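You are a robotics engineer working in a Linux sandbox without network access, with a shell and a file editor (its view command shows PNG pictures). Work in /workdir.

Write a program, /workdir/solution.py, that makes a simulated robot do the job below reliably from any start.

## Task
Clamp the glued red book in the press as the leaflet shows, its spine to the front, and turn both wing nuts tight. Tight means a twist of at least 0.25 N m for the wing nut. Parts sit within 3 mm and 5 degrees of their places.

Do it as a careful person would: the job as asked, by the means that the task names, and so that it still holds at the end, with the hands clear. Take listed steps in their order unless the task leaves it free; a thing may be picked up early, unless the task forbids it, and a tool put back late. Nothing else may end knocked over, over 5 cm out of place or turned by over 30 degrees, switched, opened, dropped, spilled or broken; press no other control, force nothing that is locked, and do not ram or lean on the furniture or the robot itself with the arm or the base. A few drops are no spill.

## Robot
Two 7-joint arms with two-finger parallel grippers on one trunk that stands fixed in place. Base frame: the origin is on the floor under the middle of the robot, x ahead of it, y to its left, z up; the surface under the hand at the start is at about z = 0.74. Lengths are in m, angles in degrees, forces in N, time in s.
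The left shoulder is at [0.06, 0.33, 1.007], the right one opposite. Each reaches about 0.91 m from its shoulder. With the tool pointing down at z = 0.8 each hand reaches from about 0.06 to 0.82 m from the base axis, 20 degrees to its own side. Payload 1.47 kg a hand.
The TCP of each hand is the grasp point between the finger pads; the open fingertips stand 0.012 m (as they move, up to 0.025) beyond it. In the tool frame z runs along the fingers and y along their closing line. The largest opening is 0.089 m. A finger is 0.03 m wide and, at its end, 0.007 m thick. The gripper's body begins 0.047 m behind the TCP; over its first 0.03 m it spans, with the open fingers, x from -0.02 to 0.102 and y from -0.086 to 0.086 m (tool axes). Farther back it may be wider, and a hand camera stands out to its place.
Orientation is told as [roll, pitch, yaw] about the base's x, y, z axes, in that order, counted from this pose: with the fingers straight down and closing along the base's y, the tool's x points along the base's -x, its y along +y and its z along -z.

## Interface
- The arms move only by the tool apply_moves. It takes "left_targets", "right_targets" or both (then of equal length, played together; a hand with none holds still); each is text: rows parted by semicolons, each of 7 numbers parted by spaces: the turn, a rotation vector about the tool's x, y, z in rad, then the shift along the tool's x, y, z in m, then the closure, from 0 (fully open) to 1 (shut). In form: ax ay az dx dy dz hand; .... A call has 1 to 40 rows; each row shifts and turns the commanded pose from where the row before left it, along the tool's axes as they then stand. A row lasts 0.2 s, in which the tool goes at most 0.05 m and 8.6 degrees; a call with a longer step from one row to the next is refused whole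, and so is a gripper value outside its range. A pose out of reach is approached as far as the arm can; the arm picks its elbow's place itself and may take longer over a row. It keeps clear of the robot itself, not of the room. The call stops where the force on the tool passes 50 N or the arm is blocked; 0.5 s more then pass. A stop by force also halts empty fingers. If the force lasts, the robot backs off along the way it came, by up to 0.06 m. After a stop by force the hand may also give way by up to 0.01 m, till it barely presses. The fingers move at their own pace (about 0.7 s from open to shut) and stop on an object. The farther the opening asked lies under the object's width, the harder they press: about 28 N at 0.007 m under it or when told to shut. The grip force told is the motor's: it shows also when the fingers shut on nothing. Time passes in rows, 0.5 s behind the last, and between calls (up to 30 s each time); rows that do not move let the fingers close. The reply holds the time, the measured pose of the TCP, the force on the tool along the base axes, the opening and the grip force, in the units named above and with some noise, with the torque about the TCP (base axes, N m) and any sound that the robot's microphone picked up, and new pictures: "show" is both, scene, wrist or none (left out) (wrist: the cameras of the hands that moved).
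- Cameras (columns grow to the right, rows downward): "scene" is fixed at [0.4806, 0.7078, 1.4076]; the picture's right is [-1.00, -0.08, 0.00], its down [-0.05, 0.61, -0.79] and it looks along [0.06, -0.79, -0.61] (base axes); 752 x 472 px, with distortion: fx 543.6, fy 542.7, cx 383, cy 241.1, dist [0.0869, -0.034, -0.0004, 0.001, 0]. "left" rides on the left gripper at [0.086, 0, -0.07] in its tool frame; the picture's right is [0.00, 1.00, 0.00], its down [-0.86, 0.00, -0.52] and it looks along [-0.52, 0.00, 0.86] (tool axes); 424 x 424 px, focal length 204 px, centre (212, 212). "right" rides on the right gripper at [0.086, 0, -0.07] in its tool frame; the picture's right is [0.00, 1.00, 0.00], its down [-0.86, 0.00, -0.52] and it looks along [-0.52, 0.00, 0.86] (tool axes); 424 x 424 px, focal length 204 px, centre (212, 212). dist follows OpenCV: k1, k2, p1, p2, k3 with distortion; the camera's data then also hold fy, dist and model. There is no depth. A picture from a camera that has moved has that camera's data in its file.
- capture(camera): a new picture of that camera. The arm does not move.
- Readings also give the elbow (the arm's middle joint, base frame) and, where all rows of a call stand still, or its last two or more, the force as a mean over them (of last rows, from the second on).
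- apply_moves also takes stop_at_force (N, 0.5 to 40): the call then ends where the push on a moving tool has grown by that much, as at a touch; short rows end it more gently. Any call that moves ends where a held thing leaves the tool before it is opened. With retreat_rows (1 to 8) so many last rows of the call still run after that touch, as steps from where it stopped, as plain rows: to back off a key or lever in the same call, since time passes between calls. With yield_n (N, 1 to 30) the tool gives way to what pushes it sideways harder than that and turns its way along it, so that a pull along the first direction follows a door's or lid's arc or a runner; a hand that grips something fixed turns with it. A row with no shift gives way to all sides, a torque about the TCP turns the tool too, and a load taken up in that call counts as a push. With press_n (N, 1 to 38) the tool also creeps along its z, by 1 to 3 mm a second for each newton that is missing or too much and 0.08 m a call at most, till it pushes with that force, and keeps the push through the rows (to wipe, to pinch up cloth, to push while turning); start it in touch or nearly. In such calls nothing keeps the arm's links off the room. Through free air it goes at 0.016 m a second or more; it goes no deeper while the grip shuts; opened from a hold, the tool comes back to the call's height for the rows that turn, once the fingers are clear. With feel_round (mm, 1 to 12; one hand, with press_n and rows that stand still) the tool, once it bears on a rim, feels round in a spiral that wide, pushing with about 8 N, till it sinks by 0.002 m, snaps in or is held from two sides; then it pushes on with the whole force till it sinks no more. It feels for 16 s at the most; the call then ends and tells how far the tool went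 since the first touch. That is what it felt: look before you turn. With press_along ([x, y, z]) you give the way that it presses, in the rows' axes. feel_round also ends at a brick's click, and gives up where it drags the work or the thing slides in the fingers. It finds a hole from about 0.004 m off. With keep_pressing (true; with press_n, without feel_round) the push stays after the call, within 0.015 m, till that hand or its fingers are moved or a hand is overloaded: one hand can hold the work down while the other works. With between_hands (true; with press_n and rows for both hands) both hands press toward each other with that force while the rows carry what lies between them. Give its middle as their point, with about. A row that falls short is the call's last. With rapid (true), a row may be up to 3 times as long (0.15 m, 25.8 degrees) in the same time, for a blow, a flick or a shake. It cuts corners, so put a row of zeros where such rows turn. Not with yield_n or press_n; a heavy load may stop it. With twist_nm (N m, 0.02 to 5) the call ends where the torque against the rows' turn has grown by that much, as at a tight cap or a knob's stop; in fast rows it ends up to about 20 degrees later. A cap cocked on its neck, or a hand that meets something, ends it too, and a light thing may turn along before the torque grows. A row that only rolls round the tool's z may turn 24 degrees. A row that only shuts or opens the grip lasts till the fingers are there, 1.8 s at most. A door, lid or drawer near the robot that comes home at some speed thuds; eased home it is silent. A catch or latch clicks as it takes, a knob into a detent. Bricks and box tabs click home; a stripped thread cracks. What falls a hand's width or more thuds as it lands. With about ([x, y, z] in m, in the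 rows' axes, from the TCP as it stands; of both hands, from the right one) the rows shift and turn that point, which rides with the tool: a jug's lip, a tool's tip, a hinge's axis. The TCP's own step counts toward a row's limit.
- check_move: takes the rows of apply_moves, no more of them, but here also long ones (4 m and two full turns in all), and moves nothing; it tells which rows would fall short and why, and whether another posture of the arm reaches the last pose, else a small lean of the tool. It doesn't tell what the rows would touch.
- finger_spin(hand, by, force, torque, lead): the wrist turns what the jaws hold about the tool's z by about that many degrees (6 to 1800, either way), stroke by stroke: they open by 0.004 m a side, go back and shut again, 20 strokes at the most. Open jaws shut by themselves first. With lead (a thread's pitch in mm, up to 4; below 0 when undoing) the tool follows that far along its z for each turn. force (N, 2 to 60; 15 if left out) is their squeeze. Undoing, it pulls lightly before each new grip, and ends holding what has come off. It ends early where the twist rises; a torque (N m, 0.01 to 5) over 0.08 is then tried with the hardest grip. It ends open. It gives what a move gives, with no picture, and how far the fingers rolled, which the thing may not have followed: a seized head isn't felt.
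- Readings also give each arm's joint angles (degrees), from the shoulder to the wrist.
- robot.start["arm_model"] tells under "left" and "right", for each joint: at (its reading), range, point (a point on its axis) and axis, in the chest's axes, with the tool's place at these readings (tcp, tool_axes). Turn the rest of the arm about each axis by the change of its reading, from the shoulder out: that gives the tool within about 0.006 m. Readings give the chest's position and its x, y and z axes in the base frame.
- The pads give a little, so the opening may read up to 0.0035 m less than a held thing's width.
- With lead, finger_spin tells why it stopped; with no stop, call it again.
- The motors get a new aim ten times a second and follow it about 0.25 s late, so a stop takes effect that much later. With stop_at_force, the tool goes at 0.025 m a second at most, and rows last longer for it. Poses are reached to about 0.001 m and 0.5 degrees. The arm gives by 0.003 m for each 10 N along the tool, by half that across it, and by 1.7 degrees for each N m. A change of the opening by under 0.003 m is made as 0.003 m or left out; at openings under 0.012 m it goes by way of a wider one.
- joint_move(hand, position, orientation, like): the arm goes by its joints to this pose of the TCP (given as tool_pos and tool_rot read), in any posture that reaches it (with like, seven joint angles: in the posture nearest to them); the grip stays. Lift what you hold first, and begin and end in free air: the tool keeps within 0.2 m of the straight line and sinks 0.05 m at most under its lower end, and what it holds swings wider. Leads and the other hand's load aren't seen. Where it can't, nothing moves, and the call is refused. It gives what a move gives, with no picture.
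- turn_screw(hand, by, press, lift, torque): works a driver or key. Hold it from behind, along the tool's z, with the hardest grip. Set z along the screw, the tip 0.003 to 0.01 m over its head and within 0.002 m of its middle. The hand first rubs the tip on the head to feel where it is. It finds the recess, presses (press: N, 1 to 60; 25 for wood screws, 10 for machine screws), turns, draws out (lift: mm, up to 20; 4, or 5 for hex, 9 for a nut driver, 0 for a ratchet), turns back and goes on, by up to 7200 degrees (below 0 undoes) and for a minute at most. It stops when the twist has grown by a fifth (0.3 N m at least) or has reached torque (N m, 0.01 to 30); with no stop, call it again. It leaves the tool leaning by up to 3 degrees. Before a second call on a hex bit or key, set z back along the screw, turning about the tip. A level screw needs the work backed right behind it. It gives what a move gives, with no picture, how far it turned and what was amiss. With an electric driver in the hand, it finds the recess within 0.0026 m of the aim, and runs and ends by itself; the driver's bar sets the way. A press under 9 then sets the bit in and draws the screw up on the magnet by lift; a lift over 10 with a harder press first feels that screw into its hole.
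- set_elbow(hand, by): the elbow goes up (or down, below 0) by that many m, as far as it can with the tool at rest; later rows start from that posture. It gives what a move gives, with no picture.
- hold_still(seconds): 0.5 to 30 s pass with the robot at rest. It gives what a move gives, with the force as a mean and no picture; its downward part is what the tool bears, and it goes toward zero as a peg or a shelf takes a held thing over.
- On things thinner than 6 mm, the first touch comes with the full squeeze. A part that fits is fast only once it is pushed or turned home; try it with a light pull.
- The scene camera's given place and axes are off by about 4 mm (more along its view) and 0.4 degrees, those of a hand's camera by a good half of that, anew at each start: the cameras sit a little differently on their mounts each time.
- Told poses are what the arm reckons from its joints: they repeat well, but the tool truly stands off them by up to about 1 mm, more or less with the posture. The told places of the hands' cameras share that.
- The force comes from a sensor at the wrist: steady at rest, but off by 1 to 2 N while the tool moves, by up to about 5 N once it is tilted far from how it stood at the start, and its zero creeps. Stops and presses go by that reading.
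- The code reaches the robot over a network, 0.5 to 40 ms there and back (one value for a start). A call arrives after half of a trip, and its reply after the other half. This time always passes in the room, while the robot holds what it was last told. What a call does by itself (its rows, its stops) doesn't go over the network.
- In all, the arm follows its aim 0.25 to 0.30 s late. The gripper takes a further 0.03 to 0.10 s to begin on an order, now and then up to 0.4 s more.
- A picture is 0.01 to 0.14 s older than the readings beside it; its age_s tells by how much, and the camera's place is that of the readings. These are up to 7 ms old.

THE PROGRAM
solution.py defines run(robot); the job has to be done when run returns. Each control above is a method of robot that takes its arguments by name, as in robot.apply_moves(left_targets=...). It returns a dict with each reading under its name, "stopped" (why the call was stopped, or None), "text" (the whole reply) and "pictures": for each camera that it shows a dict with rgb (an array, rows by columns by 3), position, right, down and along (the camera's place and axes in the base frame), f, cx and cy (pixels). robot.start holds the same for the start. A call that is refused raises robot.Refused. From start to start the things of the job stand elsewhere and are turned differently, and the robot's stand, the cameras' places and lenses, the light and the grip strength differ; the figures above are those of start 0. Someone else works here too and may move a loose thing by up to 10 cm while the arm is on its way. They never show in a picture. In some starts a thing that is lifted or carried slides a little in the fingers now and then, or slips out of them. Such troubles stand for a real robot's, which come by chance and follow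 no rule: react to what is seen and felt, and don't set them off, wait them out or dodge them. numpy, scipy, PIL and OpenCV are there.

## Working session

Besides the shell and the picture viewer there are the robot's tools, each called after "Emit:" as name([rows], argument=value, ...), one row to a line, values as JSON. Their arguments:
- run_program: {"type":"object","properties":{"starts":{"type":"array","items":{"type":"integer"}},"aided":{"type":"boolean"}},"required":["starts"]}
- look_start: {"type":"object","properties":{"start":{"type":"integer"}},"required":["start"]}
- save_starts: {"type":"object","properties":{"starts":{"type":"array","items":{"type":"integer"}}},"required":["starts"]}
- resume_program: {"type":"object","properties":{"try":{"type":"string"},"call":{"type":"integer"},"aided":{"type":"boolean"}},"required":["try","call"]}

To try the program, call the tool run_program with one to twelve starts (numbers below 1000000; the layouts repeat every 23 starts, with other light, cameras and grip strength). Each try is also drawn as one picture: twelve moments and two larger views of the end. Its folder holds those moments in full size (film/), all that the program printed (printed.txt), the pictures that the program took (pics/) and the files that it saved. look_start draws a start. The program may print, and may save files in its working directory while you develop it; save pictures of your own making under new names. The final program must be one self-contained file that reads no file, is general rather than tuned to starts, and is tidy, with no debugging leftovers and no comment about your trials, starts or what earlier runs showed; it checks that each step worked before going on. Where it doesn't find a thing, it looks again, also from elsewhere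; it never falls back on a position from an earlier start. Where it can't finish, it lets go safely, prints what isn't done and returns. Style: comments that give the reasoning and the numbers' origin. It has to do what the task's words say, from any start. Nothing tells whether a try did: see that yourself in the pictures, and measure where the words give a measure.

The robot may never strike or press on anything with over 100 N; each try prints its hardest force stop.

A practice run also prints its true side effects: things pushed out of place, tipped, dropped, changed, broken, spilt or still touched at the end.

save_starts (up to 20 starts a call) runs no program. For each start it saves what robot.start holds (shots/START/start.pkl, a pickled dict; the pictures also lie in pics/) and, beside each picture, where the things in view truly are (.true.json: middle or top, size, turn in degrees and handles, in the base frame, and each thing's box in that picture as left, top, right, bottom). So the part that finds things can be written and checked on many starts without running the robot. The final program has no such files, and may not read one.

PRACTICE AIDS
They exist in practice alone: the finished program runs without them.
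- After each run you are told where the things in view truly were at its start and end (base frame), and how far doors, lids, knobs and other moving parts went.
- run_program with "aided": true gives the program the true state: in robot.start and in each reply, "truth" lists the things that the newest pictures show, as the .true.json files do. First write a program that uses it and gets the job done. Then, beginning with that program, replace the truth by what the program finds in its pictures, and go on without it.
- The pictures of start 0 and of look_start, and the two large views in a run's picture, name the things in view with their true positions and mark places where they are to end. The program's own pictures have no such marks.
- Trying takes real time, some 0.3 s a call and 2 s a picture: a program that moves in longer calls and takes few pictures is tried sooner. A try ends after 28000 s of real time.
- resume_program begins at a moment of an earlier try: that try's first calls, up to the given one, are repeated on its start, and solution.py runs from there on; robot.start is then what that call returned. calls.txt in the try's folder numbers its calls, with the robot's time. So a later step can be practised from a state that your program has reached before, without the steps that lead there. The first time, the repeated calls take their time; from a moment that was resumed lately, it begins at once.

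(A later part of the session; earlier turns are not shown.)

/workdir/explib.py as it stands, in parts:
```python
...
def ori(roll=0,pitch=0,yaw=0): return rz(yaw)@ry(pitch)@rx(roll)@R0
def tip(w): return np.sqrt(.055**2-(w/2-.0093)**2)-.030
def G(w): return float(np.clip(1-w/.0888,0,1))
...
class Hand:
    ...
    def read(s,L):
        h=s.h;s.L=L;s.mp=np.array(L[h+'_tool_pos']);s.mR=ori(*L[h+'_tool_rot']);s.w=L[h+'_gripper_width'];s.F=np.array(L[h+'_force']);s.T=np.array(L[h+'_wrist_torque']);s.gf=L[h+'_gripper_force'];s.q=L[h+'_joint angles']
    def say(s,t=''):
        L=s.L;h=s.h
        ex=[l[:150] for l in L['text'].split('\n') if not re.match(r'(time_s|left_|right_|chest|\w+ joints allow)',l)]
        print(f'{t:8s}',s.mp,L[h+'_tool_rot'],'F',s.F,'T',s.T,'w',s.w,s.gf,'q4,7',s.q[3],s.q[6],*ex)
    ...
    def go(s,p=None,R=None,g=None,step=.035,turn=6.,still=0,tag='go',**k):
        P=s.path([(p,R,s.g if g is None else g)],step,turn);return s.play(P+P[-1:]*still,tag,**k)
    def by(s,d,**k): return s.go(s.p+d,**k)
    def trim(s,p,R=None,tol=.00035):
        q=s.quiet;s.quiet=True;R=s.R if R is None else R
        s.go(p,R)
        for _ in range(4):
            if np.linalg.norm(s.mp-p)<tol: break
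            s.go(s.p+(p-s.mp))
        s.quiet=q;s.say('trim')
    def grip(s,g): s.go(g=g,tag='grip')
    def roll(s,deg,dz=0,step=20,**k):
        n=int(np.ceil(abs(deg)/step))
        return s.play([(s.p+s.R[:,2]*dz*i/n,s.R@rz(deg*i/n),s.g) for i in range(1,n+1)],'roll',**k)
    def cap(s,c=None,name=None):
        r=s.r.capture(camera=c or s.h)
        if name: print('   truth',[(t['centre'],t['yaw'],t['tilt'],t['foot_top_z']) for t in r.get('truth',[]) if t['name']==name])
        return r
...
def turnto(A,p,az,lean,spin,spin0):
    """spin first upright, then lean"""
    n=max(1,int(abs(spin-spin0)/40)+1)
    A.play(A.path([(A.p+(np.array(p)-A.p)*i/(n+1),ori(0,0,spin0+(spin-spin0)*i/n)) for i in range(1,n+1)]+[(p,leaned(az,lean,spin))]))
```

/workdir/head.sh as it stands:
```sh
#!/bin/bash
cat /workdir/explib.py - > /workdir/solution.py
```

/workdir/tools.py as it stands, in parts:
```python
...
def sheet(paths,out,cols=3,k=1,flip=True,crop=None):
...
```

```bash
cd /workdir && ./head.sh <<'E'
def run(robot):
    L=Hand(robot,'left');L.quiet=True;L.say('start')
    L.grip(G(.028));L.say('shut')
    for i in range(16):
        L.roll(10,step=5);L.read(robot.hold_still(seconds=.5));L.say(f'{i}');L.cap(name='wing nut')
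        if abs(L.T[2])>.45: break
    L.cap(name='cross bar')
E
tail -30 runs/015_start1/printed.txt | cut -c1-250
```

```text
stroke   [ 0.6349 -0.0917  0.8945] [-0.2, 0.1, 99.9] F [-0.2 -0.7  0.6] T [0.03 0.05 0.04] w 0.0279 1.2 q4,7 81.2 83.2
stroke   [ 0.6352 -0.0917  0.8937] [-0.2, 0.0, 99.8] F [ 0.5 -1.   0.7] T [0.07 0.09 0.02] w 0.0285 0.7 q4,7 81.4 83.3
   truth [([0.634, -0.09, 0.882], 138.0, 0, [0.869, 0.895]), ([0.482, -0.362, 0.762], -107.0, 0, [0.749, 0.774])]
trim     [ 0.5727 -0.305   0.7795] [0.2, 39.8, 180.0] F [ 0.2  0.  -0.8] T [-0.03 -0.04 -0.01] w 0.0453 0.0 q4,7 140.7 65.3
trim     [0.6303 0.1161 0.9041] [-0.3, 39.8, -142.4] F [-0.1  0.7 -0.2] T [-0.11 -0.02 -0.06] w 0.0301 27.2 q4,7 99.8 -2.8
down     [0.6306 0.1163 0.8955] [-0.2, 39.8, -142.4] F [-0.3 -0.2  0.6] T [-0.02 -0.05 -0.01] w 0.0301 26.7 q4,7 99.9 -2.8 stopped in row 8 (right hand): the force on the tool changed by as much as was asked; the commanded pose now lies on the row's 
   truth [([0.635, -0.09, 0.868], -105.0, 0, [0.867, 0.869]), ([0.635, 0.12, 0.868], -52.0, 0, [0.867, 0.869])]
trim     [ 0.4809 -0.3663  0.7795] [0.4, 40.0, -106.5] F [0.3 0.3 0. ] T [-0.07  0.05  0.01] w 0.0387 0.0 q4,7 135.1 -140.3
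trim     [0.6319 0.1158 0.9108] [0.2, 39.9, -129.8] F [ 0.3  0.5 -0.5] T [-0.09  0.04 -0.01] w 0.0195 26.1 q4,7 98.0 -29.1
touch    [0.6317 0.1162 0.9071] [0.2, 40.0, -129.8] F [-0.3  0.4  0.3] T [-0.1   0.04  0.01] w 0.0195 27.4 q4,7 98.2 -29.2 stopped in row 6 (right hand): the force on the tool changed by as much as was asked; the commanded pose now lies on the row's 
[0.0001 0.0001 0.0074]
start    [0.6297 0.1201 0.9069] [0.3, 40.0, -177.8] F [-0.8  0.3 -0.5] T [ 0.05 -0.03  0.07] w 0.0195 27.4 q4,7 89.8 41.7
   truth [([0.635, -0.089, 0.882], 138.0, 0, [0.869, 0.895]), ([0.636, 0.121, 0.889], -158.0, 0, [0.877, 0.902])]
stroke   [0.6354 0.1202 0.8979] [-0.1, 0.2, 143.0] F [-0.1  0.  -0.5] T [-0.02 -0.01  0.04] w 0.0279 1.0 q4,7 86.2 -20.7
stroke   [0.635  0.1203 0.8969] [-0.3, 0.2, 143.2] F [ 0.3  0.4 -0.7] T [-0.02  0.04  0.05] w 0.0285 0.8 q4,7 86.5 -20.4
stroke   [0.6352 0.1206 0.8967] [0.1, 0.0, 143.4] F [-0.2  0.1 -0.8] T [-0.01 -0.02  0.01] w 0.0276 0.1 q4,7 86.0 -20.4
   truth [([0.635, -0.089, 0.882], 138.0, 0, [0.869, 0.895]), ([0.636, 0.121, 0.882], 180.0, 0, [0.869, 0.894])]
   truth [([0.635, 0.015, 0.856], -90.0, 0, [0.845, 0.867])]
```

Emit:
resume_program(try="runs/015_start1", call=254, aided=true)

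```text
start 1: the program ran to its end; ended at 402 s after 11 calls; force stops 0; side effects: press nut is still touched; picture: runs/016_start1/film.png
truly, at the start (base frame, m): fence strip middle [0.458, 0.285, 0.765], turned -90.0 degrees; glued book middle [0.675, 0.285, 0.803], turned 0.0 degrees; pressing board middle [0.579, 0.339, 0.762], turned -107.0 degrees; cross bar middle [0.665, -0.265, 0.76], turned -90.0 degrees; washer middle [0.578, -0.205, 0.758], turned -90.0 degrees; washer middle [0.578, -0.305, 0.758], turned -90.0 degrees; wing nut middle [0.478, -0.205, 0.762], turned 116.0 degrees; wing nut middle [0.482, -0.362, 0.762], turned -107.0 degrees; press kit board middle [0.58, 0.015, 0.759], turned -90.0 degrees; book press bed middle [0.635, 0.015, 0.814], turned -90.0 degrees
truly, at the end (base frame, m): fence strip middle [0.69, 0.015, 0.799], turned -90.0 degrees; glued book middle [0.631, 0.015, 0.807], turned 80.0 degrees; pressing board middle [0.637, 0.014, 0.832], turned -90.0 degrees; cross bar middle [0.635, 0.015, 0.856], turned -90.0 degrees; washer middle [0.635, -0.089, 0.868], turned -106.0 degrees; washer middle [0.636, 0.121, 0.868], turned -53.0 degrees; wing nut middle [0.635, -0.089, 0.882], turned 138.0 degrees; wing nut middle [0.636, 0.121, 0.882], turned 170.0 degrees; book press bed middle [0.635, 0.016, 0.814], turned -90.0 degrees; press kit board middle [0.58, 0.015, 0.759], turned -90.0 degrees; book press leaflet middle [0.907, -0.182, 0.873], turned -96.0 degrees
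start    [0.6355 0.1208 0.8954] [-0.1, 0.2, -21.5] F [ 0.5  0.  -0.8] T [-0.02  0.06  0.01] w 0.0663 0.1 q4,7 84.7 161.4
shut     [0.6352 0.1207 0.8963] [-0.1, 0.2, -22.1] F [ 0.1  0.  -0.6] T [-0.01  0.    0.01] w 0.0276 0.1 q4,7 84.6 161.0
0        [0.6353 0.1208 0.8965] [-0.1, 0.2, -31.5] F [ 0.1 -0.1 -0.4] T [0.01 0.   0.01] w 0.0276 0.1 q4,7 84.7 152.3
   truth [([0.635, -0.089, 0.882], 138.0, 0, [0.869, 0.895]), ([0.636, 0.121, 0.882], 180.0, 0, [0.869, 0.894])]
1        [0.6353 0.1205 0.8966] [-0.1, -0.1, -41.9] F [ 0.1  0.2 -0.4] T [-0.04 -0.01  0.  ] w 0.0295 0.1 q4,7 85.1 142.7
   truth [([0.635, -0.089, 0.882], 138.0, 0, [0.869, 0.895]), ([0.636, 0.121, 0.882], 173.0, 0, [0.869, 0.894])]
2        [0.6353 0.1206 0.8955] [-0.1, 0.0, -50.7] F [ 0.2 -0.8 -0.3] T [ 0.01 -0.22  0.76] w 0.0307 15.4 q4,7 85.2 134.6
   truth [([0.635, -0.089, 0.882], 138.0, 0, [0.869, 0.895]), ([0.636, 0.121, 0.882], 170.0, 0, [0.869, 0.894])]
   truth [([0.635, 0.015, 0.856], -90.0, 0, [0.845, 0.867])]
```

```bash
cd /workdir && ./head.sh <<'E'
def run(robot):
    L=Hand(robot,'left');L.quiet=True;L.say('start')
    L.grip(G(.028));L.say('shut');L.roll(14,step=5)
    def tight(L,n,lim):
      for i in range(n):
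        L.roll(2,step=2);a=L.T[2];L.read(robot.hold_still(seconds=.5));L.say(f'{a}')
        if abs(L.T[2])>lim: break
      L.cap(name='wing nut')
    tight(L,16,.4)
    for i in range(3): L.read(robot.hold_still(seconds=1));L.say('hold')
    L.roll(-6,step=2);L.say('back');L.cap(name='wing nut');tight(L,8,.4)
    L.roll(-6,step=2);L.grip(G(.066));L.by([0,0,.06])
    z=.869+.005+tip(.028)
    L.go([.635,-.089,z+.06],ori(0,0,318-180));L.by([0,0,-.06]);L.go(None,ori(0,0,138-10));L.grip(G(.028));L.roll(15,step=5);L.say('2nd')
    tight(L,20,.4)
    L.roll(-6,step=2);L.grip(G(.066));L.by([0,0,.06]);L.cap(name='cross bar')
E
```

```text
(no output)
```

Emit:
resume_program(try="runs/015_start1", call=254, aided=true)

```text
start 1: the program ran to its end; ended at 481 s after 86 calls; force stops 0; side effects: none; picture: runs/017_start1/film.png
truly, at the start (base frame, m): fence strip middle [0.458, 0.285, 0.765], turned -90.0 degrees; glued book middle [0.675, 0.285, 0.803], turned 0.0 degrees; pressing board middle [0.579, 0.339, 0.762], turned -107.0 degrees; cross bar middle [0.665, -0.265, 0.76], turned -90.0 degrees; washer middle [0.578, -0.205, 0.758], turned -90.0 degrees; washer middle [0.578, -0.305, 0.758], turned -90.0 degrees; wing nut middle [0.478, -0.205, 0.762], turned 116.0 degrees; wing nut middle [0.482, -0.362, 0.762], turned -107.0 degrees; press kit board middle [0.58, 0.015, 0.759], turned -90.0 degrees; book press bed middle [0.635, 0.015, 0.814], turned -90.0 degrees
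truly, at the end (base frame, m): fence strip middle [0.69, 0.015, 0.799], turned -90.0 degrees; glued book middle [0.631, 0.015, 0.807], turned 86.0 degrees; pressing board middle [0.637, 0.014, 0.832], turned -90.0 degrees; cross bar middle [0.635, 0.015, 0.856], turned -90.0 degrees; washer middle [0.635, -0.089, 0.868], turned -106.0 degrees; washer middle [0.636, 0.121, 0.868], turned -53.0 degrees; wing nut middle [0.635, -0.089, 0.882], turned 111.0 degrees; wing nut middle [0.636, 0.121, 0.882], turned 166.0 degrees; book press bed middle [0.635, 0.016, 0.814], turned -90.0 degrees; press kit board middle [0.58, 0.015, 0.759], turned -90.0 degrees; book press leaflet middle [0.907, -0.182, 0.873], turned -96.0 degrees
 q4,7 35.3 -34.1
0.02     [ 0.6352 -0.0892  0.899 ] [-0.7, 1.1, 109.0] F [ 0.4 -0.2 -0.3] T [0.02 0.03 0.01] w 0.0276 0.1 q4,7 35.3 -35.8
0.0      [ 0.6352 -0.0892  0.899 ] [-0.7, 1.1, 107.0] F [-0.1 -0.2 -0.2] T [ 0.02 -0.02  0.  ] w 0.0276 0.2 q4,7 35.2 -37.8
0.0      [ 0.6352 -0.0892  0.899 ] [-0.7, 1.1, 105.0] F [ 0.1  0.  -0.2] T [-0.02  0.    0.  ] w 0.0276 0.1 q4,7 35.2 -39.7
0.01     [ 0.6352 -0.0892  0.899 ] [-0.7, 1.1, 103.0] F [ 0.2 -0.2 -0.4] T [0.   0.02 0.01] w 0.0276 0.1 q4,7 35.2 -41.7
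0.02     [ 0.635  -0.0895  0.899 ] [-0.7, 1.1, 100.8] F [-0.4 -0.9 -0.4] T [ 0.   -0.01  0.03] w 0.0279 0.0 q4,7 35.1 -43.8
0.13     [ 0.635  -0.0895  0.899 ] [-0.7, 1.1, 99.0] F [-0.4 -0.5 -0.6] T [ 0.01 -0.04  0.12] w 0.0291 2.6 q4,7 35.1 -45.6
0.0      [ 0.6347 -0.0893  0.8987] [-0.8, 0.7, 96.9] F [ 0.2  0.  -0.3] T [-0.02  0.    0.01] w 0.0295 0.1 q4,7 34.8 -47.4
0.01     [ 0.6347 -0.0893  0.8987] [-0.8, 0.7, 94.9] F [ 0.1 -0.4 -0.4] T [0.05 0.   0.01] w 0.0295 0.0 q4,7 34.9 -49.4
0.01     [ 0.6347 -0.0893  0.8987] [-0.8, 0.7, 92.9] F [ 0.3 -0.2 -0.6] T [0.01 0.03 0.01] w 0.0295 0.1 q4,7 34.9 -51.3
0.01     [ 0.6348 -0.0895  0.8987] [-0.8, 0.8, 91.1] F [ 0.2 -0.1 -0.3] T [0.   0.01 0.01] w 0.0276 0.2 q4,7 34.8 -53.1
0.0      [ 0.6348 -0.0895  0.8987] [-0.8, 0.8, 89.1] F [ 0.1 -0.4 -0.2] T [0.04 0.   0.  ] w 0.0276 0.0 q4,7 34.8 -55.1
0.14     [ 0.6348 -0.0895  0.8987] [-0.8, 0.8, 87.0] F [ 0.4 -0.4 -0.7] T [0.02 0.05 0.13] w 0.0288 2.3 q4,7 34.8 -57.1
0.25     [ 0.6348 -0.0894  0.8987] [-0.8, 0.8, 85.4] F [ 0.3 -0.1 -0.3] T [0.01 0.02 0.23] w 0.0291 3.3 q4,7 34.7 -58.7
0.0      [ 0.6346 -0.0892  0.8987] [-1.0, 0.9, 82.7] F [ 0.2 -0.1 -0.4] T [0.   0.01 0.  ] w 0.0291 0.0 q4,7 36.2 -61.3
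0.01     [ 0.6345 -0.0893  0.8988] [-1.0, 0.8, 81.0] F [ 0.3 -0.3 -0.6] T [0.03 0.03 0.01] w 0.0291 0.1 q4,7 36.2 -62.9
0.01     [ 0.6348 -0.089   0.899 ] [-1.1, 0.6, 79.0] F [ 0.   0.  -0.4] T [-0.02 -0.02  0.01] w 0.0291 0.1 q4,7 35.9 -64.9
0.01     [ 0.6347 -0.0894  0.899 ] [-1.1, 0.7, 77.0] F [ 0.6  0.  -0.4] T [-0.02  0.07  0.01] w 0.0273 0.1 q4,7 35.8 -66.7
0.0      [ 0.6347 -0.0894  0.899 ] [-1.1, 0.7, 75.1] F [ 0.2 -0.3 -0.5] T [0.03 0.02 0.  ] w 0.0273 0.1 q4,7 35.8 -68.6
0.13     [ 0.6347 -0.0893  0.899 ] [-1.0, 0.7, 73.0] F [ 0.2  0.1 -0.2] T [-0.07  0.01  0.12] w 0.0285 2.5 q4,7 35.7 -70.6
   truth [([0.635, -0.089, 0.882], 111.0, 0, [0.869, 0.894]), ([0.636, 0.121, 0.882], 166.0, 0, [0.869, 0.894])]
   truth [([0.635, 0.015, 0.856], -90.0, 0, [0.845, 0.867])]
```

```bash
cd /workdir && cut -c1-170 runs/017_start1/printed.txt | head -45
```

```text
start    [0.6355 0.1208 0.8954] [-0.1, 0.2, -21.5] F [ 0.5  0.  -0.8] T [-0.02  0.06  0.01] w 0.0663 0.1 q4,7 84.7 161.4
shut     [0.6352 0.1207 0.8963] [-0.1, 0.2, -22.1] F [ 0.1  0.  -0.6] T [-0.01  0.    0.01] w 0.0276 0.1 q4,7 84.6 161.0
0.08     [0.635  0.1205 0.8958] [-0.1, 0.1, -37.7] F [ 0.  -0.2 -0.7] T [-0.02 -0.02  0.08] w 0.0279 1.0 q4,7 85.0 146.6
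0.2      [0.635  0.1205 0.8958] [-0.1, 0.1, -39.4] F [ 0.3 -0.3 -0.6] T [ 0.01 -0.05  0.19] w 0.0291 3.1 q4,7 85.0 145.1
0.01     [0.635  0.1205 0.8957] [-0.1, 0.1, -41.4] F [ 0.9  0.5 -0.7] T [-0.03  0.02  0.08] w 0.0288 1.1 q4,7 85.0 143.2
0.48     [0.6352 0.1207 0.8958] [-0.1, 0.1, -43.6] F [-0.1  0.  -0.5] T [ 0.   -0.03  0.01] w 0.0307 1.8 q4,7 85.0 141.2
0.05     [0.6352 0.1205 0.8957] [-0.1, 0.1, -45.6] F [ 0.4 -0.1 -0.6] T [ 0.   -0.01  0.04] w 0.0288 0.7 q4,7 85.0 139.3
0.0      [0.6352 0.1206 0.8956] [-0.1, 0.1, -48.0] F [ 0.2 -0.2 -0.6] T [0.03 0.03 0.05] w 0.0285 0.5 q4,7 85.1 137.2
0.01     [0.6353 0.1204 0.8965] [-0.1, 0.1, -49.5] F [ 0.3  0.3 -0.8] T [0.   0.01 0.1 ] w 0.0288 2.5 q4,7 85.0 135.8
0.91     [0.6353 0.1205 0.8964] [-0.2, 0.1, -50.9] F [-0.2 -0.9 -0.3] T [0.01 0.03 0.92] w 0.0279 23.5 q4,7 84.9 134.4
   truth [([0.635, -0.089, 0.882], 138.0, 0, [0.869, 0.895]), ([0.636, 0.121, 0.882], 167.0, 0, [0.869, 0.894])]
hold     [0.6353 0.1202 0.8962] [-0.2, 0.1, -51.3] F [ 0.1 -0.3 -0.3] T [ 0.04 -0.01  0.01] w 0.0369 0.1 q4,7 84.9 134.1
hold     [0.6354 0.1204 0.8963] [-0.1, 0.1, -51.6] F [ 0.5  0.4 -0.1] T [0.01 0.02 0.13] w 0.0288 1.9 q4,7 85.0 133.8
hold     [0.6354 0.1204 0.8963] [-0.1, 0.1, -51.7] F [ 0.8  0.7 -0.2] T [0.05 0.04 0.12] w 0.0288 1.5 q4,7 85.0 133.8
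back     [0.6354 0.1203 0.8962] [-0.1, 0.1, -45.9] F [ 0.2  0.2 -0.5] T [-0.05  0.02  0.01] w 0.0279 0.1 q4,7 84.9 139.2
   truth [([0.635, -0.089, 0.882], 138.0, 0, [0.869, 0.895]), ([0.636, 0.121, 0.882], 167.0, 0, [0.869, 0.894])]
0.01     [0.6354 0.1203 0.8961] [-0.1, 0.2, -47.9] F [ 0.2 -0.1 -0.3] T [0.01 0.01 0.02] w 0.0279 0.2 q4,7 84.9 137.3
0.01     [0.6353 0.1203 0.896 ] [-0.1, 0.2, -49.9] F [ 0.   0.3 -0.3] T [-0.05 -0.01  0.  ] w 0.0279 0.0 q4,7 85.0 135.5
0.1      [0.6354 0.1204 0.896 ] [-0.1, 0.2, -51.5] F [ 0.2  0.  -0.2] T [-0.02  0.03  0.1 ] w 0.0288 1.3 q4,7 85.0 134.0
0.93     [0.6355 0.1204 0.8962] [-0.1, 0.1, -53.4] F [-0.2 -0.5 -0.2] T [-0.02  0.    0.63] w 0.0291 15.8 q4,7 85.0 132.3
   truth [([0.635, -0.089, 0.882], 138.0, 0, [0.869, 0.895]), ([0.636, 0.121, 0.882], 166.0, 0, [0.869, 0.894])]
2nd      [ 0.635  -0.0895  0.8994] [-0.7, 1.1, 113.0] F [-0.1 -0.3 -0.2] T [ 0.02 -0.03  0.  ] w 0.0276 0.0 q4,7 35.5 -32.0
0.02     [ 0.6351 -0.0892  0.899 ] [-0.6, 1.1, 110.8] F [ 0.1 -0.1 -0.2] T [ 0.   -0.01  0.02] w 0.0276 0.1 q4,7 35.3 -34.1
0.02     [ 0.6352 -0.0892  0.899 ] [-0.7, 1.1, 109.0] F [ 0.4 -0.2 -0.3] T [0.02 0.03 0.01] w 0.0276 0.1 q4,7 35.3 -35.8
0.0      [ 0.6352 -0.0892  0.899 ] [-0.7, 1.1, 107.0] F [-0.1 -0.2 -0.2] T [ 0.02 -0.02  0.  ] w 0.0276 0.2 q4,7 35.2 -37.8
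0.0      [ 0.6352 -0.0892  0.899 ] [-0.7, 1.1, 105.0] F [ 0.1  0.  -0.2] T [-0.02  0.    0.  ] w 0.0276 0.1 q4,7 35.2 -39.7
0.01     [ 0.6352 -0.0892  0.899 ] [-0.7, 1.1, 103.0] F [ 0.2 -0.2 -0.4] T [0.   0.02 0.01] w 0.0276 0.1 q4,7 35.2 -41.7
0.02     [ 0.635  -0.0895  0.899 ] [-0.7, 1.1, 100.8] F [-0.4 -0.9 -0.4] T [ 0.   -0.01  0.03] w 0.0279 0.0 q4,7 35.1 -43.8
0.13     [ 0.635  -0.0895  0.899 ] [-0.7, 1.1, 99.0] F [-0.4 -0.5 -0.6] T [ 0.01 -0.04  0.12] w 0.0291 2.6 q4,7 35.1 -45.6
0.0      [ 0.6347 -0.0893  0.8987] [-0.8, 0.7, 96.9] F [ 0.2  0.  -0.3] T [-0.02  0.    0.01] w 0.0295 0.1 q4,7 34.8 -47.4
0.01     [ 0.6347 -0.0893  0.8987] [-0.8, 0.7, 94.9] F [ 0.1 -0.4 -0.4] T [0.05 0.   0.01] w 0.0295 0.0 q4,7 34.9 -49.4
0.01     [ 0.6347 -0.0893  0.8987] [-0.8, 0.7, 92.9] F [ 0.3 -0.2 -0.6] T [0.01 0.03 0.01] w 0.0295 0.1 q4,7 34.9 -51.3
0.01     [ 0.6348 -0.0895  0.8987] [-0.8, 0.8, 91.1] F [ 0.2 -0.1 -0.3] T [0.   0.01 0.01] w 0.0276 0.2 q4,7 34.8 -53.1
0.0      [ 0.6348 -0.0895  0.8987] [-0.8, 0.8, 89.1] F [ 0.1 -0.4 -0.2] T [0.04 0.   0.  ] w 0.0276 0.0 q4,7 34.8 -55.1
0.14     [ 0.6348 -0.0895  0.8987] [-0.8, 0.8, 87.0] F [ 0.4 -0.4 -0.7] T [0.02 0.05 0.13] w 0.0288 2.3 q4,7 34.8 -57.1
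0.25     [ 0.6348 -0.0894  0.8987] [-0.8, 0.8, 85.4] F [ 0.3 -0.1 -0.3] T [0.01 0.02 0.23] w 0.0291 3.3 q4,7 34.7 -58.7
0.0      [ 0.6346 -0.0892  0.8987] [-1.0, 0.9, 82.7] F [ 0.2 -0.1 -0.4] T [0.   0.01 0.  ] w 0.0291 0.0 q4,7 36.2 -61.3
0.01     [ 0.6345 -0.0893  0.8988] [-1.0, 0.8, 81.0] F [ 0.3 -0.3 -0.6] T [0.03 0.03 0.01] w 0.0291 0.1 q4,7 36.2 -62.9
0.01     [ 0.6348 -0.089   0.899 ] [-1.1, 0.6, 79.0] F [ 0.   0.  -0.4] T [-0.02 -0.02  0.01] w 0.0291 0.1 q4,7 35.9 -64.9
0.01     [ 0.6347 -0.0894  0.899 ] [-1.1, 0.7, 77.0] F [ 0.6  0.  -0.4] T [-0.02  0.07  0.01] w 0.0273 0.1 q4,7 35.8 -66.7
0.0      [ 0.6347 -0.0894  0.899 ] [-1.1, 0.7, 75.1] F [ 0.2 -0.3 -0.5] T [0.03 0.02 0.  ] w 0.0273 0.1 q4,7 35.8 -68.6
0.13     [ 0.6347 -0.0893  0.899 ] [-1.0, 0.7, 73.0] F [ 0.2  0.1 -0.2] T [-0.07  0.01  0.12] w 0.0285 2.5 q4,7 35.7 -70.6
   truth [([0.635, -0.089, 0.882], 111.0, 0, [0.869, 0.894]), ([0.636, 0.121, 0.882], 166.0, 0, [0.869, 0.894])]
   truth [([0.635, 0.015, 0.856], -90.0, 0, [0.845, 0.867])]
```

```bash
cd /workdir
./head.sh <<'E'
def run(robot):
    L=Hand(robot,'left');L.quiet=True
    def tight(L,n,lim,st=3):
      for i in range(n):
        L.roll(st,step=3);L.read(robot.hold_still(seconds=.5))
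        t=[t['yaw'] for t in robot.capture(camera='left')['truth'] if t['name']=='wing nut']
        print(i,L.L['left_tool_rot'][2],L.F,L.T,L.w,L.gf,t,L.L['stopped'],[l for l in L.L['text'].split('\n') if 'sound' in l or 'hear' in l])
        if abs(L.T[2])>lim: break
    L.roll(-20);L.grip(1);L.say('shut')
    tight(L,25,.4)
    L.roll(-6,step=3);L.grip(G(.066));L.by([0,0,.06])
    z=.869+.005+tip(.021)
    L.go([.635,-.089,z+.06],ori(0,0,138));L.trim([.635,-.0895,z]);L.grip(1);L.say('2nd')
    tight(L,30,.4)
    tight(L,20,1.5)
    L.roll(-6,step=2);L.grip(G(.066));L.by([0,0,.06]);L.cap(name='cross bar')
E
```

```text
(no output)
```

Emit:
resume_program(try="runs/015_start1", call=254, aided=true)

```text
start 1: the program ran to its end; ended at 517 s after 193 calls; force stops 0; side effects: none; picture: runs/018_start1/film.png
truly, at the start (base frame, m): fence strip middle [0.458, 0.285, 0.765], turned -90.0 degrees; glued book middle [0.675, 0.285, 0.803], turned 0.0 degrees; pressing board middle [0.579, 0.339, 0.762], turned -107.0 degrees; cross bar middle [0.665, -0.265, 0.76], turned -90.0 degrees; washer middle [0.578, -0.205, 0.758], turned -90.0 degrees; washer middle [0.578, -0.305, 0.758], turned -90.0 degrees; wing nut middle [0.478, -0.205, 0.762], turned 116.0 degrees; wing nut middle [0.482, -0.362, 0.762], turned -107.0 degrees; press kit board middle [0.58, 0.015, 0.759], turned -90.0 degrees; book press bed middle [0.635, 0.015, 0.814], turned -90.0 degrees
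truly, at the end (base frame, m): fence strip middle [0.69, 0.015, 0.799], turned -90.0 degrees; glued book middle [0.631, 0.015, 0.807], turned 88.0 degrees; pressing board middle [0.637, 0.014, 0.832], turned -90.0 degrees; cross bar middle [0.635, 0.015, 0.856], turned -90.0 degrees; washer middle [0.635, -0.089, 0.868], turned -106.0 degrees; washer middle [0.636, 0.121, 0.868], turned -53.0 degrees; wing nut middle [0.635, -0.089, 0.882], turned 138.0 degrees; wing nut middle [0.636, 0.121, 0.882], turned 179.0 degrees; book press bed middle [0.635, 0.016, 0.814], turned -90.0 degrees; press kit board middle [0.58, 0.015, 0.759], turned -90.0 degrees; book press leaflet middle [0.907, -0.182, 0.873], turned -96.0 degrees
-0.4 -0.5] [0.05 0.01 0.01] 0.0 20.9 [138.0, 179.0] None []
19 -55.9 [ 0.2 -0.1 -0.4] [0.   0.02 0.  ] 0.0 21.0 [138.0, 179.0] None []
20 -58.7 [ 0.2 -0.1 -0.2] [-0.01  0.02  0.02] 0.0 20.1 [138.0, 179.0] None []
21 -62.0 [ 0.3 -0.4 -0.7] [0.07 0.04 0.02] 0.0 20.6 [138.0, 179.0] None []
22 -65.0 [ 0.1 -0.1 -0.1] [0.01 0.   0.01] 0.0 20.2 [138.0, 179.0] None []
23 -67.8 [ 0.2  0.3 -0.5] [-0.04  0.01  0.02] 0.0 20.5 [138.0, 179.0] None []
24 -71.1 [ 0.2 -0.2 -0.4] [0.03 0.   0.01] 0.0 21.0 [138.0, 179.0] None []
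25 -73.9 [ 0.1 -0.5 -0.6] [ 0.06 -0.01  0.01] 0.0 20.9 [138.0, 179.0] None []
26 -76.7 [ 0.1  0.1 -0.4] [-0.02  0.    0.  ] 0.0 20.6 [138.0, 179.0] None []
27 -79.9 [-0.1  0.1 -0.4] [-0.03 -0.03  0.01] 0.0 20.7 [138.0, 179.0] None []
28 -82.7 [ 0.3 -0.3 -0.4] [0.02 0.02 0.  ] 0.0 21.3 [138.0, 179.0] None []
29 -86.0 [ 0.1 -0.3 -0.1] [0.02 0.   0.01] 0.0 20.2 [138.0, 179.0] None []
0 -88.7 [ 0.  -0.2 -0.4] [ 0.02 -0.01  0.02] 0.0 20.6 [138.0, 179.0] None []
1 -91.7 [ 0.3 -0.2 -0.3] [0.02 0.04 0.  ] 0.0 20.9 [138.0, 179.0] None []
2 -95.0 [-0.1 -0.2 -0.5] [ 0.   -0.04  0.01] 0.0 20.6 [138.0, 179.0] None []
3 -97.8 [ 0.2 -0.5 -0.5] [0.06 0.01 0.01] 0.0 20.5 [138.0, 179.0] None []
4 -101.1 [ 0.2  0.2 -0.5] [-0.04  0.01  0.01] 0.0 20.9 [138.0, 179.0] None []
5 -103.9 [ 0.  -0.2 -0.6] [ 0.03 -0.01  0.01] 0.0 20.9 [138.0, 179.0] None []
6 -106.9 [ 0.1 -0.2 -0.4] [0.02 0.01 0.01] 0.0 20.8 [138.0, 179.0] None []
7 -109.6 [ 0.1 -0.1 -0.5] [0.   0.01 0.01] 0.0 20.6 [138.0, 179.0] None []
8 -112.9 [ 0.4 -0.3 -0.4] [0.04 0.04 0.02] 0.0 20.5 [138.0, 179.0] None []
9 -115.9 [ 0.2 -0.2 -0.3] [0.02 0.   0.01] 0.0 20.4 [138.0, 179.0] None []
10 -118.9 [ 0.  -0.1 -0.3] [ 0.02 -0.02  0.02] 0.0 20.8 [138.0, 179.0] None []
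11 -121.9 [ 0.3 -0.2 -0.5] [0.02 0.02 0.01] 0.0 20.6 [138.0, 179.0] None []
12 -124.8 [ 0.1  0.  -0.3] [-0.01  0.    0.01] 0.0 20.5 [138.0, 179.0] None []
13 -127.8 [ 0.  -0.1 -0.2] [ 0.   -0.02  0.01] 0.0 20.4 [138.0, 179.0] None []
14 -130.8 [-0.1 -0.4 -0.4] [ 0.05 -0.04  0.01] 0.0 21.0 [138.0, 179.0] None []
15 -133.7 [ 0.4 -0.4 -0.3] [0.06 0.04 0.02] 0.0 20.7 [138.0, 179.0] None []
16 -136.9 [ 0.  -0.1 -0.6] [ 0.   -0.02  0.01] 0.0 20.6 [138.0, 179.0] None []
17 -139.9 [ 0.2 -0.2 -0.7] [0.02 0.01 0.01] 0.0 20.9 [138.0, 179.0] None []
18 -143.0 [ 0.  -0.1  0. ] [ 0.01 -0.01  0.01] 0.0 20.4 [138.0, 179.0] None []
19 -145.7 [ 0.1 -0.5 -0.5] [ 0.06 -0.01  0.02] 0.0 21.0 [138.0, 179.0] None []
   truth [([0.635, 0.015, 0.856], -90.0, 0, [0.845, 0.867])]
```

```bash
cd /workdir && cut -c1-170 runs/018_start1/printed.txt | head -80
```

```text
shut     [0.6349 0.1206 0.8963] [-0.2, 0.1, -1.8] F [-0.4  0.2 -0.4] T [-0.17 -0.01  0.06] w 0.0208 26.8 q4,7 84.0 175.3
0 -4.8 [-0.2  0.  -0.7] [ 0.07 -0.02  0.01] 0.0208 26.4 [138.0, 180.0] None []
1 -8.0 [-0.1  0.2 -0.4] [-0.08 -0.01  0.06] 0.0208 27.0 [138.0, 180.0] None []
2 -10.8 [ 0.6  0.1 -0.4] [-0.03 -0.04  0.01] 0.0205 26.7 [138.0, 180.0] None []
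3 -13.8 [0.2 0.  0.1] [ 0.09  0.03 -0.05] 0.0205 27.4 [138.0, 180.0] None []
4 -17.0 [ 0.4 -0.1 -0.3] [-0.06 -0.07 -0.11] 0.0201 26.9 [138.0, 180.0] None []
5 -19.9 [ 0.8  0.1 -0.1] [-0.03 -0.02 -0.1 ] 0.0195 26.8 [138.0, 180.0] None []
6 -22.5 [ 1.1 -0.1 -0.4] [0.07 0.01 0.08] 0.0192 27.1 [138.0, 180.0] None []
7 -25.2 [ 2.3 -0.4 -0.5] [-0.08 -0.01  0.3 ] 0.0195 26.9 [138.0, 180.0] None []
8 -27.9 [ 2.4 -0.3 -0.4] [-0.12  0.08  0.46] 0.0201 27.2 [138.0, 179.0] None []
trim     [0.6329 0.0785 0.9534] [-0.1, -0.1, 4.2] F [ 0.3 -0.4 -0.2] T [0.04 0.03 0.02] w 0.066 0.0 q4,7 70.2 175.5 left hand out of reach, approached as far as the arm c
2nd      [0.6329 0.0786 0.9534] [-0.1, -0.1, 4.2] F [ 0.3 -0.2 -0.4] T [0.01 0.03 0.01] w 0.0 21.2 q4,7 70.2 175.5
0 1.2 [ 0.4 -0.1 -0.2] [-0.01  0.04  0.01] 0.0 20.4 [138.0, 179.0] None []
1 -1.7 [ 0.2 -0.1 -0.6] [0.01 0.02 0.01] 0.0 20.9 [138.0, 179.0] None []
2 -5.1 [ 0.1  0.  -0.4] [-0.01  0.01  0.  ] 0.0 20.2 [138.0, 179.0] None []
3 -7.8 [ 0.  -0.1 -0.3] [ 0.   -0.01  0.01] 0.0 20.9 [138.0, 179.0] None []
4 -10.8 [ 0.1 -0.3 -0.2] [0.03 0.01 0.01] 0.0 20.6 [138.0, 179.0] None []
5 -13.8 [-0.1 -0.1 -0.4] [ 0.01 -0.02  0.02] 0.0 21.1 [138.0, 179.0] None []
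6 -16.9 [0.1 0.3 0. ] [-0.05 -0.01  0.02] 0.0 20.5 [138.0, 179.0] None []
7 -19.9 [ 0.2  0.2 -0.2] [-0.04  0.02  0.01] 0.0 20.6 [138.0, 179.0] None []
8 -22.8 [ 0.1  0.  -0.4] [-0.01 -0.01  0.01] 0.0 20.5 [138.0, 179.0] None []
9 -25.9 [ 0.3 -0.2 -0.4] [0.01 0.03 0.01] 0.0 20.6 [138.0, 179.0] None []
10 -28.9 [ 0.3  0.  -0.3] [-0.01  0.03  0.01] 0.0 21.0 [138.0, 179.0] None []
11 -32.0 [ 0.   0.1 -0.3] [-0.03 -0.01  0.01] 0.0 21.4 [138.0, 179.0] None []
12 -34.8 [ 0.5 -0.1 -0.3] [-0.01  0.06  0.01] 0.0 21.2 [138.0, 179.0] None []
13 -38.0 [ 0.3 -0.4 -0.4] [0.05 0.01 0.01] 0.0 20.6 [138.0, 179.0] None []
14 -40.8 [ 0.2 -0.2 -0.6] [0.01 0.01 0.01] 0.0 20.6 [138.0, 179.0] None []
15 -43.8 [ 0.2 -0.3  0.1] [0.03 0.01 0.  ] 0.0 20.5 [138.0, 179.0] None []
16 -46.8 [ 0.1  0.  -0.4] [-0.01  0.01  0.01] 0.0 20.7 [138.0, 179.0] None []
17 -49.9 [ 0.3  0.1 -0.4] [-0.03  0.02  0.02] 0.0 20.6 [138.0, 179.0] None []
18 -52.7 [ 0.2 -0.4 -0.5] [0.05 0.01 0.01] 0.0 20.9 [138.0, 179.0] None []
19 -55.9 [ 0.2 -0.1 -0.4] [0.   0.02 0.  ] 0.0 21.0 [138.0, 179.0] None []
20 -58.7 [ 0.2 -0.1 -0.2] [-0.01  0.02  0.02] 0.0 20.1 [138.0, 179.0] None []
21 -62.0 [ 0.3 -0.4 -0.7] [0.07 0.04 0.02] 0.0 20.6 [138.0, 179.0] None []
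22 -65.0 [ 0.1 -0.1 -0.1] [0.01 0.   0.01] 0.0 20.2 [138.0, 179.0] None []
23 -67.8 [ 0.2  0.3 -0.5] [-0.04  0.01  0.02] 0.0 20.5 [138.0, 179.0] None []
24 -71.1 [ 0.2 -0.2 -0.4] [0.03 0.   0.01] 0.0 21.0 [138.0, 179.0] None []
25 -73.9 [ 0.1 -0.5 -0.6] [ 0.06 -0.01  0.01] 0.0 20.9 [138.0, 179.0] None []
26 -76.7 [ 0.1  0.1 -0.4] [-0.02  0.    0.  ] 0.0 20.6 [138.0, 179.0] None []
27 -79.9 [-0.1  0.1 -0.4] [-0.03 -0.03  0.01] 0.0 20.7 [138.0, 179.0] None []
28 -82.7 [ 0.3 -0.3 -0.4] [0.02 0.02 0.  ] 0.0 21.3 [138.0, 179.0] None []
29 -86.0 [ 0.1 -0.3 -0.1] [0.02 0.   0.01] 0.0 20.2 [138.0, 179.0] None []
0 -88.7 [ 0.  -0.2 -0.4] [ 0.02 -0.01  0.02] 0.0 20.6 [138.0, 179.0] None []
1 -91.7 [ 0.3 -0.2 -0.3] [0.02 0.04 0.  ] 0.0 20.9 [138.0, 179.0] None []
2 -95.0 [-0.1 -0.2 -0.5] [ 0.   -0.04  0.01] 0.0 20.6 [138.0, 179.0] None []
3 -97.8 [ 0.2 -0.5 -0.5] [0.06 0.01 0.01] 0.0 20.5 [138.0, 179.0] None []
4 -101.1 [ 0.2  0.2 -0.5] [-0.04  0.01  0.01] 0.0 20.9 [138.0, 179.0] None []
5 -103.9 [ 0.  -0.2 -0.6] [ 0.03 -0.01  0.01] 0.0 20.9 [138.0, 179.0] None []
6 -106.9 [ 0.1 -0.2 -0.4] [0.02 0.01 0.01] 0.0 20.8 [138.0, 179.0] None []
7 -109.6 [ 0.1 -0.1 -0.5] [0.   0.01 0.01] 0.0 20.6 [138.0, 179.0] None []
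8 -112.9 [ 0.4 -0.3 -0.4] [0.04 0.04 0.02] 0.0 20.5 [138.0, 179.0] None []
9 -115.9 [ 0.2 -0.2 -0.3] [0.02 0.   0.01] 0.0 20.4 [138.0, 179.0] None []
10 -118.9 [ 0.  -0.1 -0.3] [ 0.02 -0.02  0.02] 0.0 20.8 [138.0, 179.0] None []
11 -121.9 [ 0.3 -0.2 -0.5] [0.02 0.02 0.01] 0.0 20.6 [138.0, 179.0] None []
12 -124.8 [ 0.1  0.  -0.3] [-0.01  0.    0.01] 0.0 20.5 [138.0, 179.0] None []
13 -127.8 [ 0.  -0.1 -0.2] [ 0.   -0.02  0.01] 0.0 20.4 [138.0, 179.0] None []
14 -130.8 [-0.1 -0.4 -0.4] [ 0.05 -0.04  0.01] 0.0 21.0 [138.0, 179.0] None []
15 -133.7 [ 0.4 -0.4 -0.3] [0.06 0.04 0.02] 0.0 20.7 [138.0, 179.0] None []
16 -136.9 [ 0.  -0.1 -0.6] [ 0.   -0.02  0.01] 0.0 20.6 [138.0, 179.0] None []
17 -139.9 [ 0.2 -0.2 -0.7] [0.02 0.01 0.01] 0.0 20.9 [138.0, 179.0] None []
18 -143.0 [ 0.  -0.1  0. ] [ 0.01 -0.01  0.01] 0.0 20.4 [138.0, 179.0] None []
19 -145.7 [ 0.1 -0.5 -0.5] [ 0.06 -0.01  0.02] 0.0 21.0 [138.0, 179.0] None []
   truth [([0.635, 0.015, 0.856], -90.0, 0, [0.845, 0.867])]
```

```bash
cd /workdir && ./head.sh <<'E'
def run(robot):
    L=Hand(robot,'left');L.quiet=True
    def tight(L,n,lim,st=3):
      for i in range(n):
        L.roll(st,step=3);snd=[l[:80] for l in L.L['text'].split('\n') if 'sound' in l or 'hear' in l or 'crack' in l];L.read(robot.hold_still(seconds=.5))
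        t=[t['yaw'] for t in robot.capture(camera='left')['truth'] if t['name']=='wing nut']
        print(i,L.L['left_tool_rot'][2],L.F,L.T[2],L.w,t,L.L['stopped'],snd)
        if abs(L.T[2])>lim: break
    L.roll(-20);L.grip(1);L.roll(18,step=6)
    tight(L,25,.4)
    L.roll(-6,step=3);L.grip(G(.066));L.by([0,0,.06])
    z=.869+.005+tip(.021)
    turnto(L,[.635,-.089,z+.06],0,0,138,338);L.trim([.635,-.0895,z]);L.grip(1);L.say('2nd');L.roll(15,step=6)
    tight(L,30,.4)
    tight(L,12,2.5,5)
    L.roll(-6,step=2);L.grip(G(.066));L.by([0,0,.06]);L.cap(name='cross bar')
E
```

```text
(no output)
```

Emit:
resume_program(try="runs/015_start1", call=254, aided=true)

```text
start 1: the program ran to its end; ended at 480 s after 117 calls; force stops 0; side effects: none; picture: runs/019_start1/film.png
truly, at the start (base frame, m): fence strip middle [0.458, 0.285, 0.765], turned -90.0 degrees; glued book middle [0.675, 0.285, 0.803], turned 0.0 degrees; pressing board middle [0.579, 0.339, 0.762], turned -107.0 degrees; cross bar middle [0.665, -0.265, 0.76], turned -90.0 degrees; washer middle [0.578, -0.205, 0.758], turned -90.0 degrees; washer middle [0.578, -0.305, 0.758], turned -90.0 degrees; wing nut middle [0.478, -0.205, 0.762], turned 116.0 degrees; wing nut middle [0.482, -0.362, 0.762], turned -107.0 degrees; press kit board middle [0.58, 0.015, 0.759], turned -90.0 degrees; book press bed middle [0.635, 0.015, 0.814], turned -90.0 degrees
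truly, at the end (base frame, m): fence strip middle [0.69, 0.015, 0.799], turned -90.0 degrees; glued book middle [0.631, 0.015, 0.807], turned -82.0 degrees; pressing board middle [0.637, 0.014, 0.832], turned -91.0 degrees; cross bar middle [0.635, 0.015, 0.856], turned -91.0 degrees; washer middle [0.634, -0.089, 0.868], turned -106.0 degrees; washer middle [0.636, 0.12, 0.868], turned -53.0 degrees; wing nut middle [0.634, -0.089, 0.882], turned 56.0 degrees; wing nut middle [0.636, 0.121, 0.882], turned 176.0 degrees; book press bed middle [0.635, 0.016, 0.814], turned -90.0 degrees; press kit board middle [0.58, 0.015, 0.759], turned -90.0 degrees; book press leaflet middle [0.907, -0.182, 0.873], turned -96.0 degrees
0 -22.7 [ 0.4 -0.1 -0.7] 0.14 0.0192 [138.0, 180.0] None []
1 -25.4 [-0.5 -0.5  0.3] 0.25 0.0195 [138.0, 180.0] None []
2 -28.0 [ 2.1 -0.3 -0.4] 0.38 0.0201 [138.0, 178.0] None []
3 -30.9 [ 1.3 -0.4 -0.4] 0.48 0.0201 [138.0, 176.0] None []
trim     [ 0.6343 -0.0892  0.8988] [-0.5, 5.0, 137.6] F [ 0.  -0.2 -0.5] T [ 0.01 -0.03  0.02] w 0.066 0.0 q4,7 52.0 -11.7
2nd      [ 0.6343 -0.0893  0.8989] [-0.5, 5.0, 137.6] F [-0.2 -0.6 -0.3] T [ 0.05 -0.06  0.  ] w 0.0208 26.8 q4,7 52.0 -11.7
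0 119.4 [-1.1 -2.5 -0.3] -0.1 0.0201 [138.0, 176.0] None []
1 116.5 [-0.8 -2.7 -0.5] 0.0 0.0195 [138.0, 176.0] None []
2 113.7 [-2.6 -2.2  0.4] 0.14 0.0195 [137.0, 176.0] None []
3 110.6 [-2.5 -1.1  0.6] 0.1 0.0195 [134.0, 176.0] None []
4 107.7 [-0.8 -3.4 -0.4] 0.15 0.0195 [131.0, 176.0] None []
5 104.7 [-4.4 -1.1 -0.2] 0.19 0.0195 [129.0, 176.0] None []
6 101.9 [-2.7 -1.3  0. ] 0.15 0.0195 [126.0, 176.0] None []
7 98.7 [-2.6 -1.9  0.4] 0.17 0.0201 [123.0, 176.0] None []
8 95.7 [-2.5 -0.5  0.3] 0.18 0.0201 [120.0, 176.0] None []
9 92.6 [-1.6 -2.2 -0.6] 0.19 0.0201 [117.0, 176.0] None []
10 89.7 [-2.4 -1.6 -0.3] 0.21 0.0201 [114.0, 176.0] None []
11 87.1 [-4.   0.1  1.2] 0.21 0.0201 [111.0, 176.0] None []
12 83.9 [-3.9 -0.8  1.2] 0.25 0.0201 [108.0, 176.0] None []
13 81.0 [-1.8  0.4 -0.3] 0.3 0.0201 [106.0, 176.0] None []
14 78.0 [-0.6 -0.1 -0.2] 0.33 0.0201 [103.0, 176.0] None []
15 75.3 [-1.8  0.5  0.6] 0.39 0.0205 [100.0, 176.0] None []
16 72.2 [ 0.2 -0.2 -0.2] 0.43 0.0205 [98.0, 176.0] None []
0 67.6 [-1.   0.4  1.3] 0.57 0.0208 [94.0, 176.0] None []
1 62.7 [-0.9  0.4  0.7] 0.7 0.0211 [90.0, 176.0] None []
2 57.8 [ 1.6 -1.7 -0.5] 0.79 0.0211 [86.0, 176.0] None []
3 53.1 [ 0.5 -0.9  0.4] 0.87 0.0217 [81.0, 176.0] None []
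4 48.5 [0.7 0.9 0.4] 1.04 0.022 [77.0, 176.0] None []
5 43.6 [ 2.5  1.2 -0.1] 1.15 0.0232 [74.0, 176.0] None []
6 38.7 [2.5 1.2 0. ] 1.23 0.0251 [72.0, 176.0] None []
7 33.9 [ 3.6  0.5 -0.5] 1.31 0.0264 [69.0, 176.0] None []
8 29.2 [ 4.1  0.  -0.3] 1.37 0.0279 [66.0, 176.0] None []
9 24.2 [ 3.4 -1.5 -0.2] 1.47 0.0295 [63.0, 176.0] None []
10 19.3 [ 3.7 -0.2  0.1] 1.53 0.0313 [59.0, 176.0] None []
11 14.8 [3.  1.  0.4] 1.71 0.0325 [56.0, 176.0] None []
   truth [([0.635, 0.015, 0.856], -91.0, 0, [0.845, 0.867])]
```

```bash
cd /workdir && cut -c1-170 runs/019_start1/printed.txt | head -24
```

```text
0 -22.7 [ 0.4 -0.1 -0.7] 0.14 0.0192 [138.0, 180.0] None []
1 -25.4 [-0.5 -0.5  0.3] 0.25 0.0195 [138.0, 180.0] None []
2 -28.0 [ 2.1 -0.3 -0.4] 0.38 0.0201 [138.0, 178.0] None []
3 -30.9 [ 1.3 -0.4 -0.4] 0.48 0.0201 [138.0, 176.0] None []
trim     [ 0.6343 -0.0892  0.8988] [-0.5, 5.0, 137.6] F [ 0.  -0.2 -0.5] T [ 0.01 -0.03  0.02] w 0.066 0.0 q4,7 52.0 -11.7
2nd      [ 0.6343 -0.0893  0.8989] [-0.5, 5.0, 137.6] F [-0.2 -0.6 -0.3] T [ 0.05 -0.06  0.  ] w 0.0208 26.8 q4,7 52.0 -11.7
0 119.4 [-1.1 -2.5 -0.3] -0.1 0.0201 [138.0, 176.0] None []
1 116.5 [-0.8 -2.7 -0.5] 0.0 0.0195 [138.0, 176.0] None []
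2 113.7 [-2.6 -2.2  0.4] 0.14 0.0195 [137.0, 176.0] None []
3 110.6 [-2.5 -1.1  0.6] 0.1 0.0195 [134.0, 176.0] None []
4 107.7 [-0.8 -3.4 -0.4] 0.15 0.0195 [131.0, 176.0] None []
5 104.7 [-4.4 -1.1 -0.2] 0.19 0.0195 [129.0, 176.0] None []
6 101.9 [-2.7 -1.3  0. ] 0.15 0.0195 [126.0, 176.0] None []
7 98.7 [-2.6 -1.9  0.4] 0.17 0.0201 [123.0, 176.0] None []
8 95.7 [-2.5 -0.5  0.3] 0.18 0.0201 [120.0, 176.0] None []
9 92.6 [-1.6 -2.2 -0.6] 0.19 0.0201 [117.0, 176.0] None []
10 89.7 [-2.4 -1.6 -0.3] 0.21 0.0201 [114.0, 176.0] None []
11 87.1 [-4.   0.1  1.2] 0.21 0.0201 [111.0, 176.0] None []
12 83.9 [-3.9 -0.8  1.2] 0.25 0.0201 [108.0, 176.0] None []
13 81.0 [-1.8  0.4 -0.3] 0.3 0.0201 [106.0, 176.0] None []
14 78.0 [-0.6 -0.1 -0.2] 0.33 0.0201 [103.0, 176.0] None []
15 75.3 [-1.8  0.5  0.6] 0.39 0.0205 [100.0, 176.0] None []
16 72.2 [ 0.2 -0.2 -0.2] 0.43 0.0205 [98.0, 176.0] None []
0 67.6 [-1.   0.4  1.3] 0.57 0.0208 [94.0, 176.0] None []
```

```bash
cd /workdir
python3 -c "
from tools import *
sheet([f'shots/{s}/pics/000_{c}.png' for s in (0,5,15,17) for c in ('left','right')],'v/a.png',cols=4)
sheet([f'shots/{s}/pics/000_scene.png' for s in (0,5,15,17)],'v/b.png',cols=2)
"
```

```text
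(no output)
```

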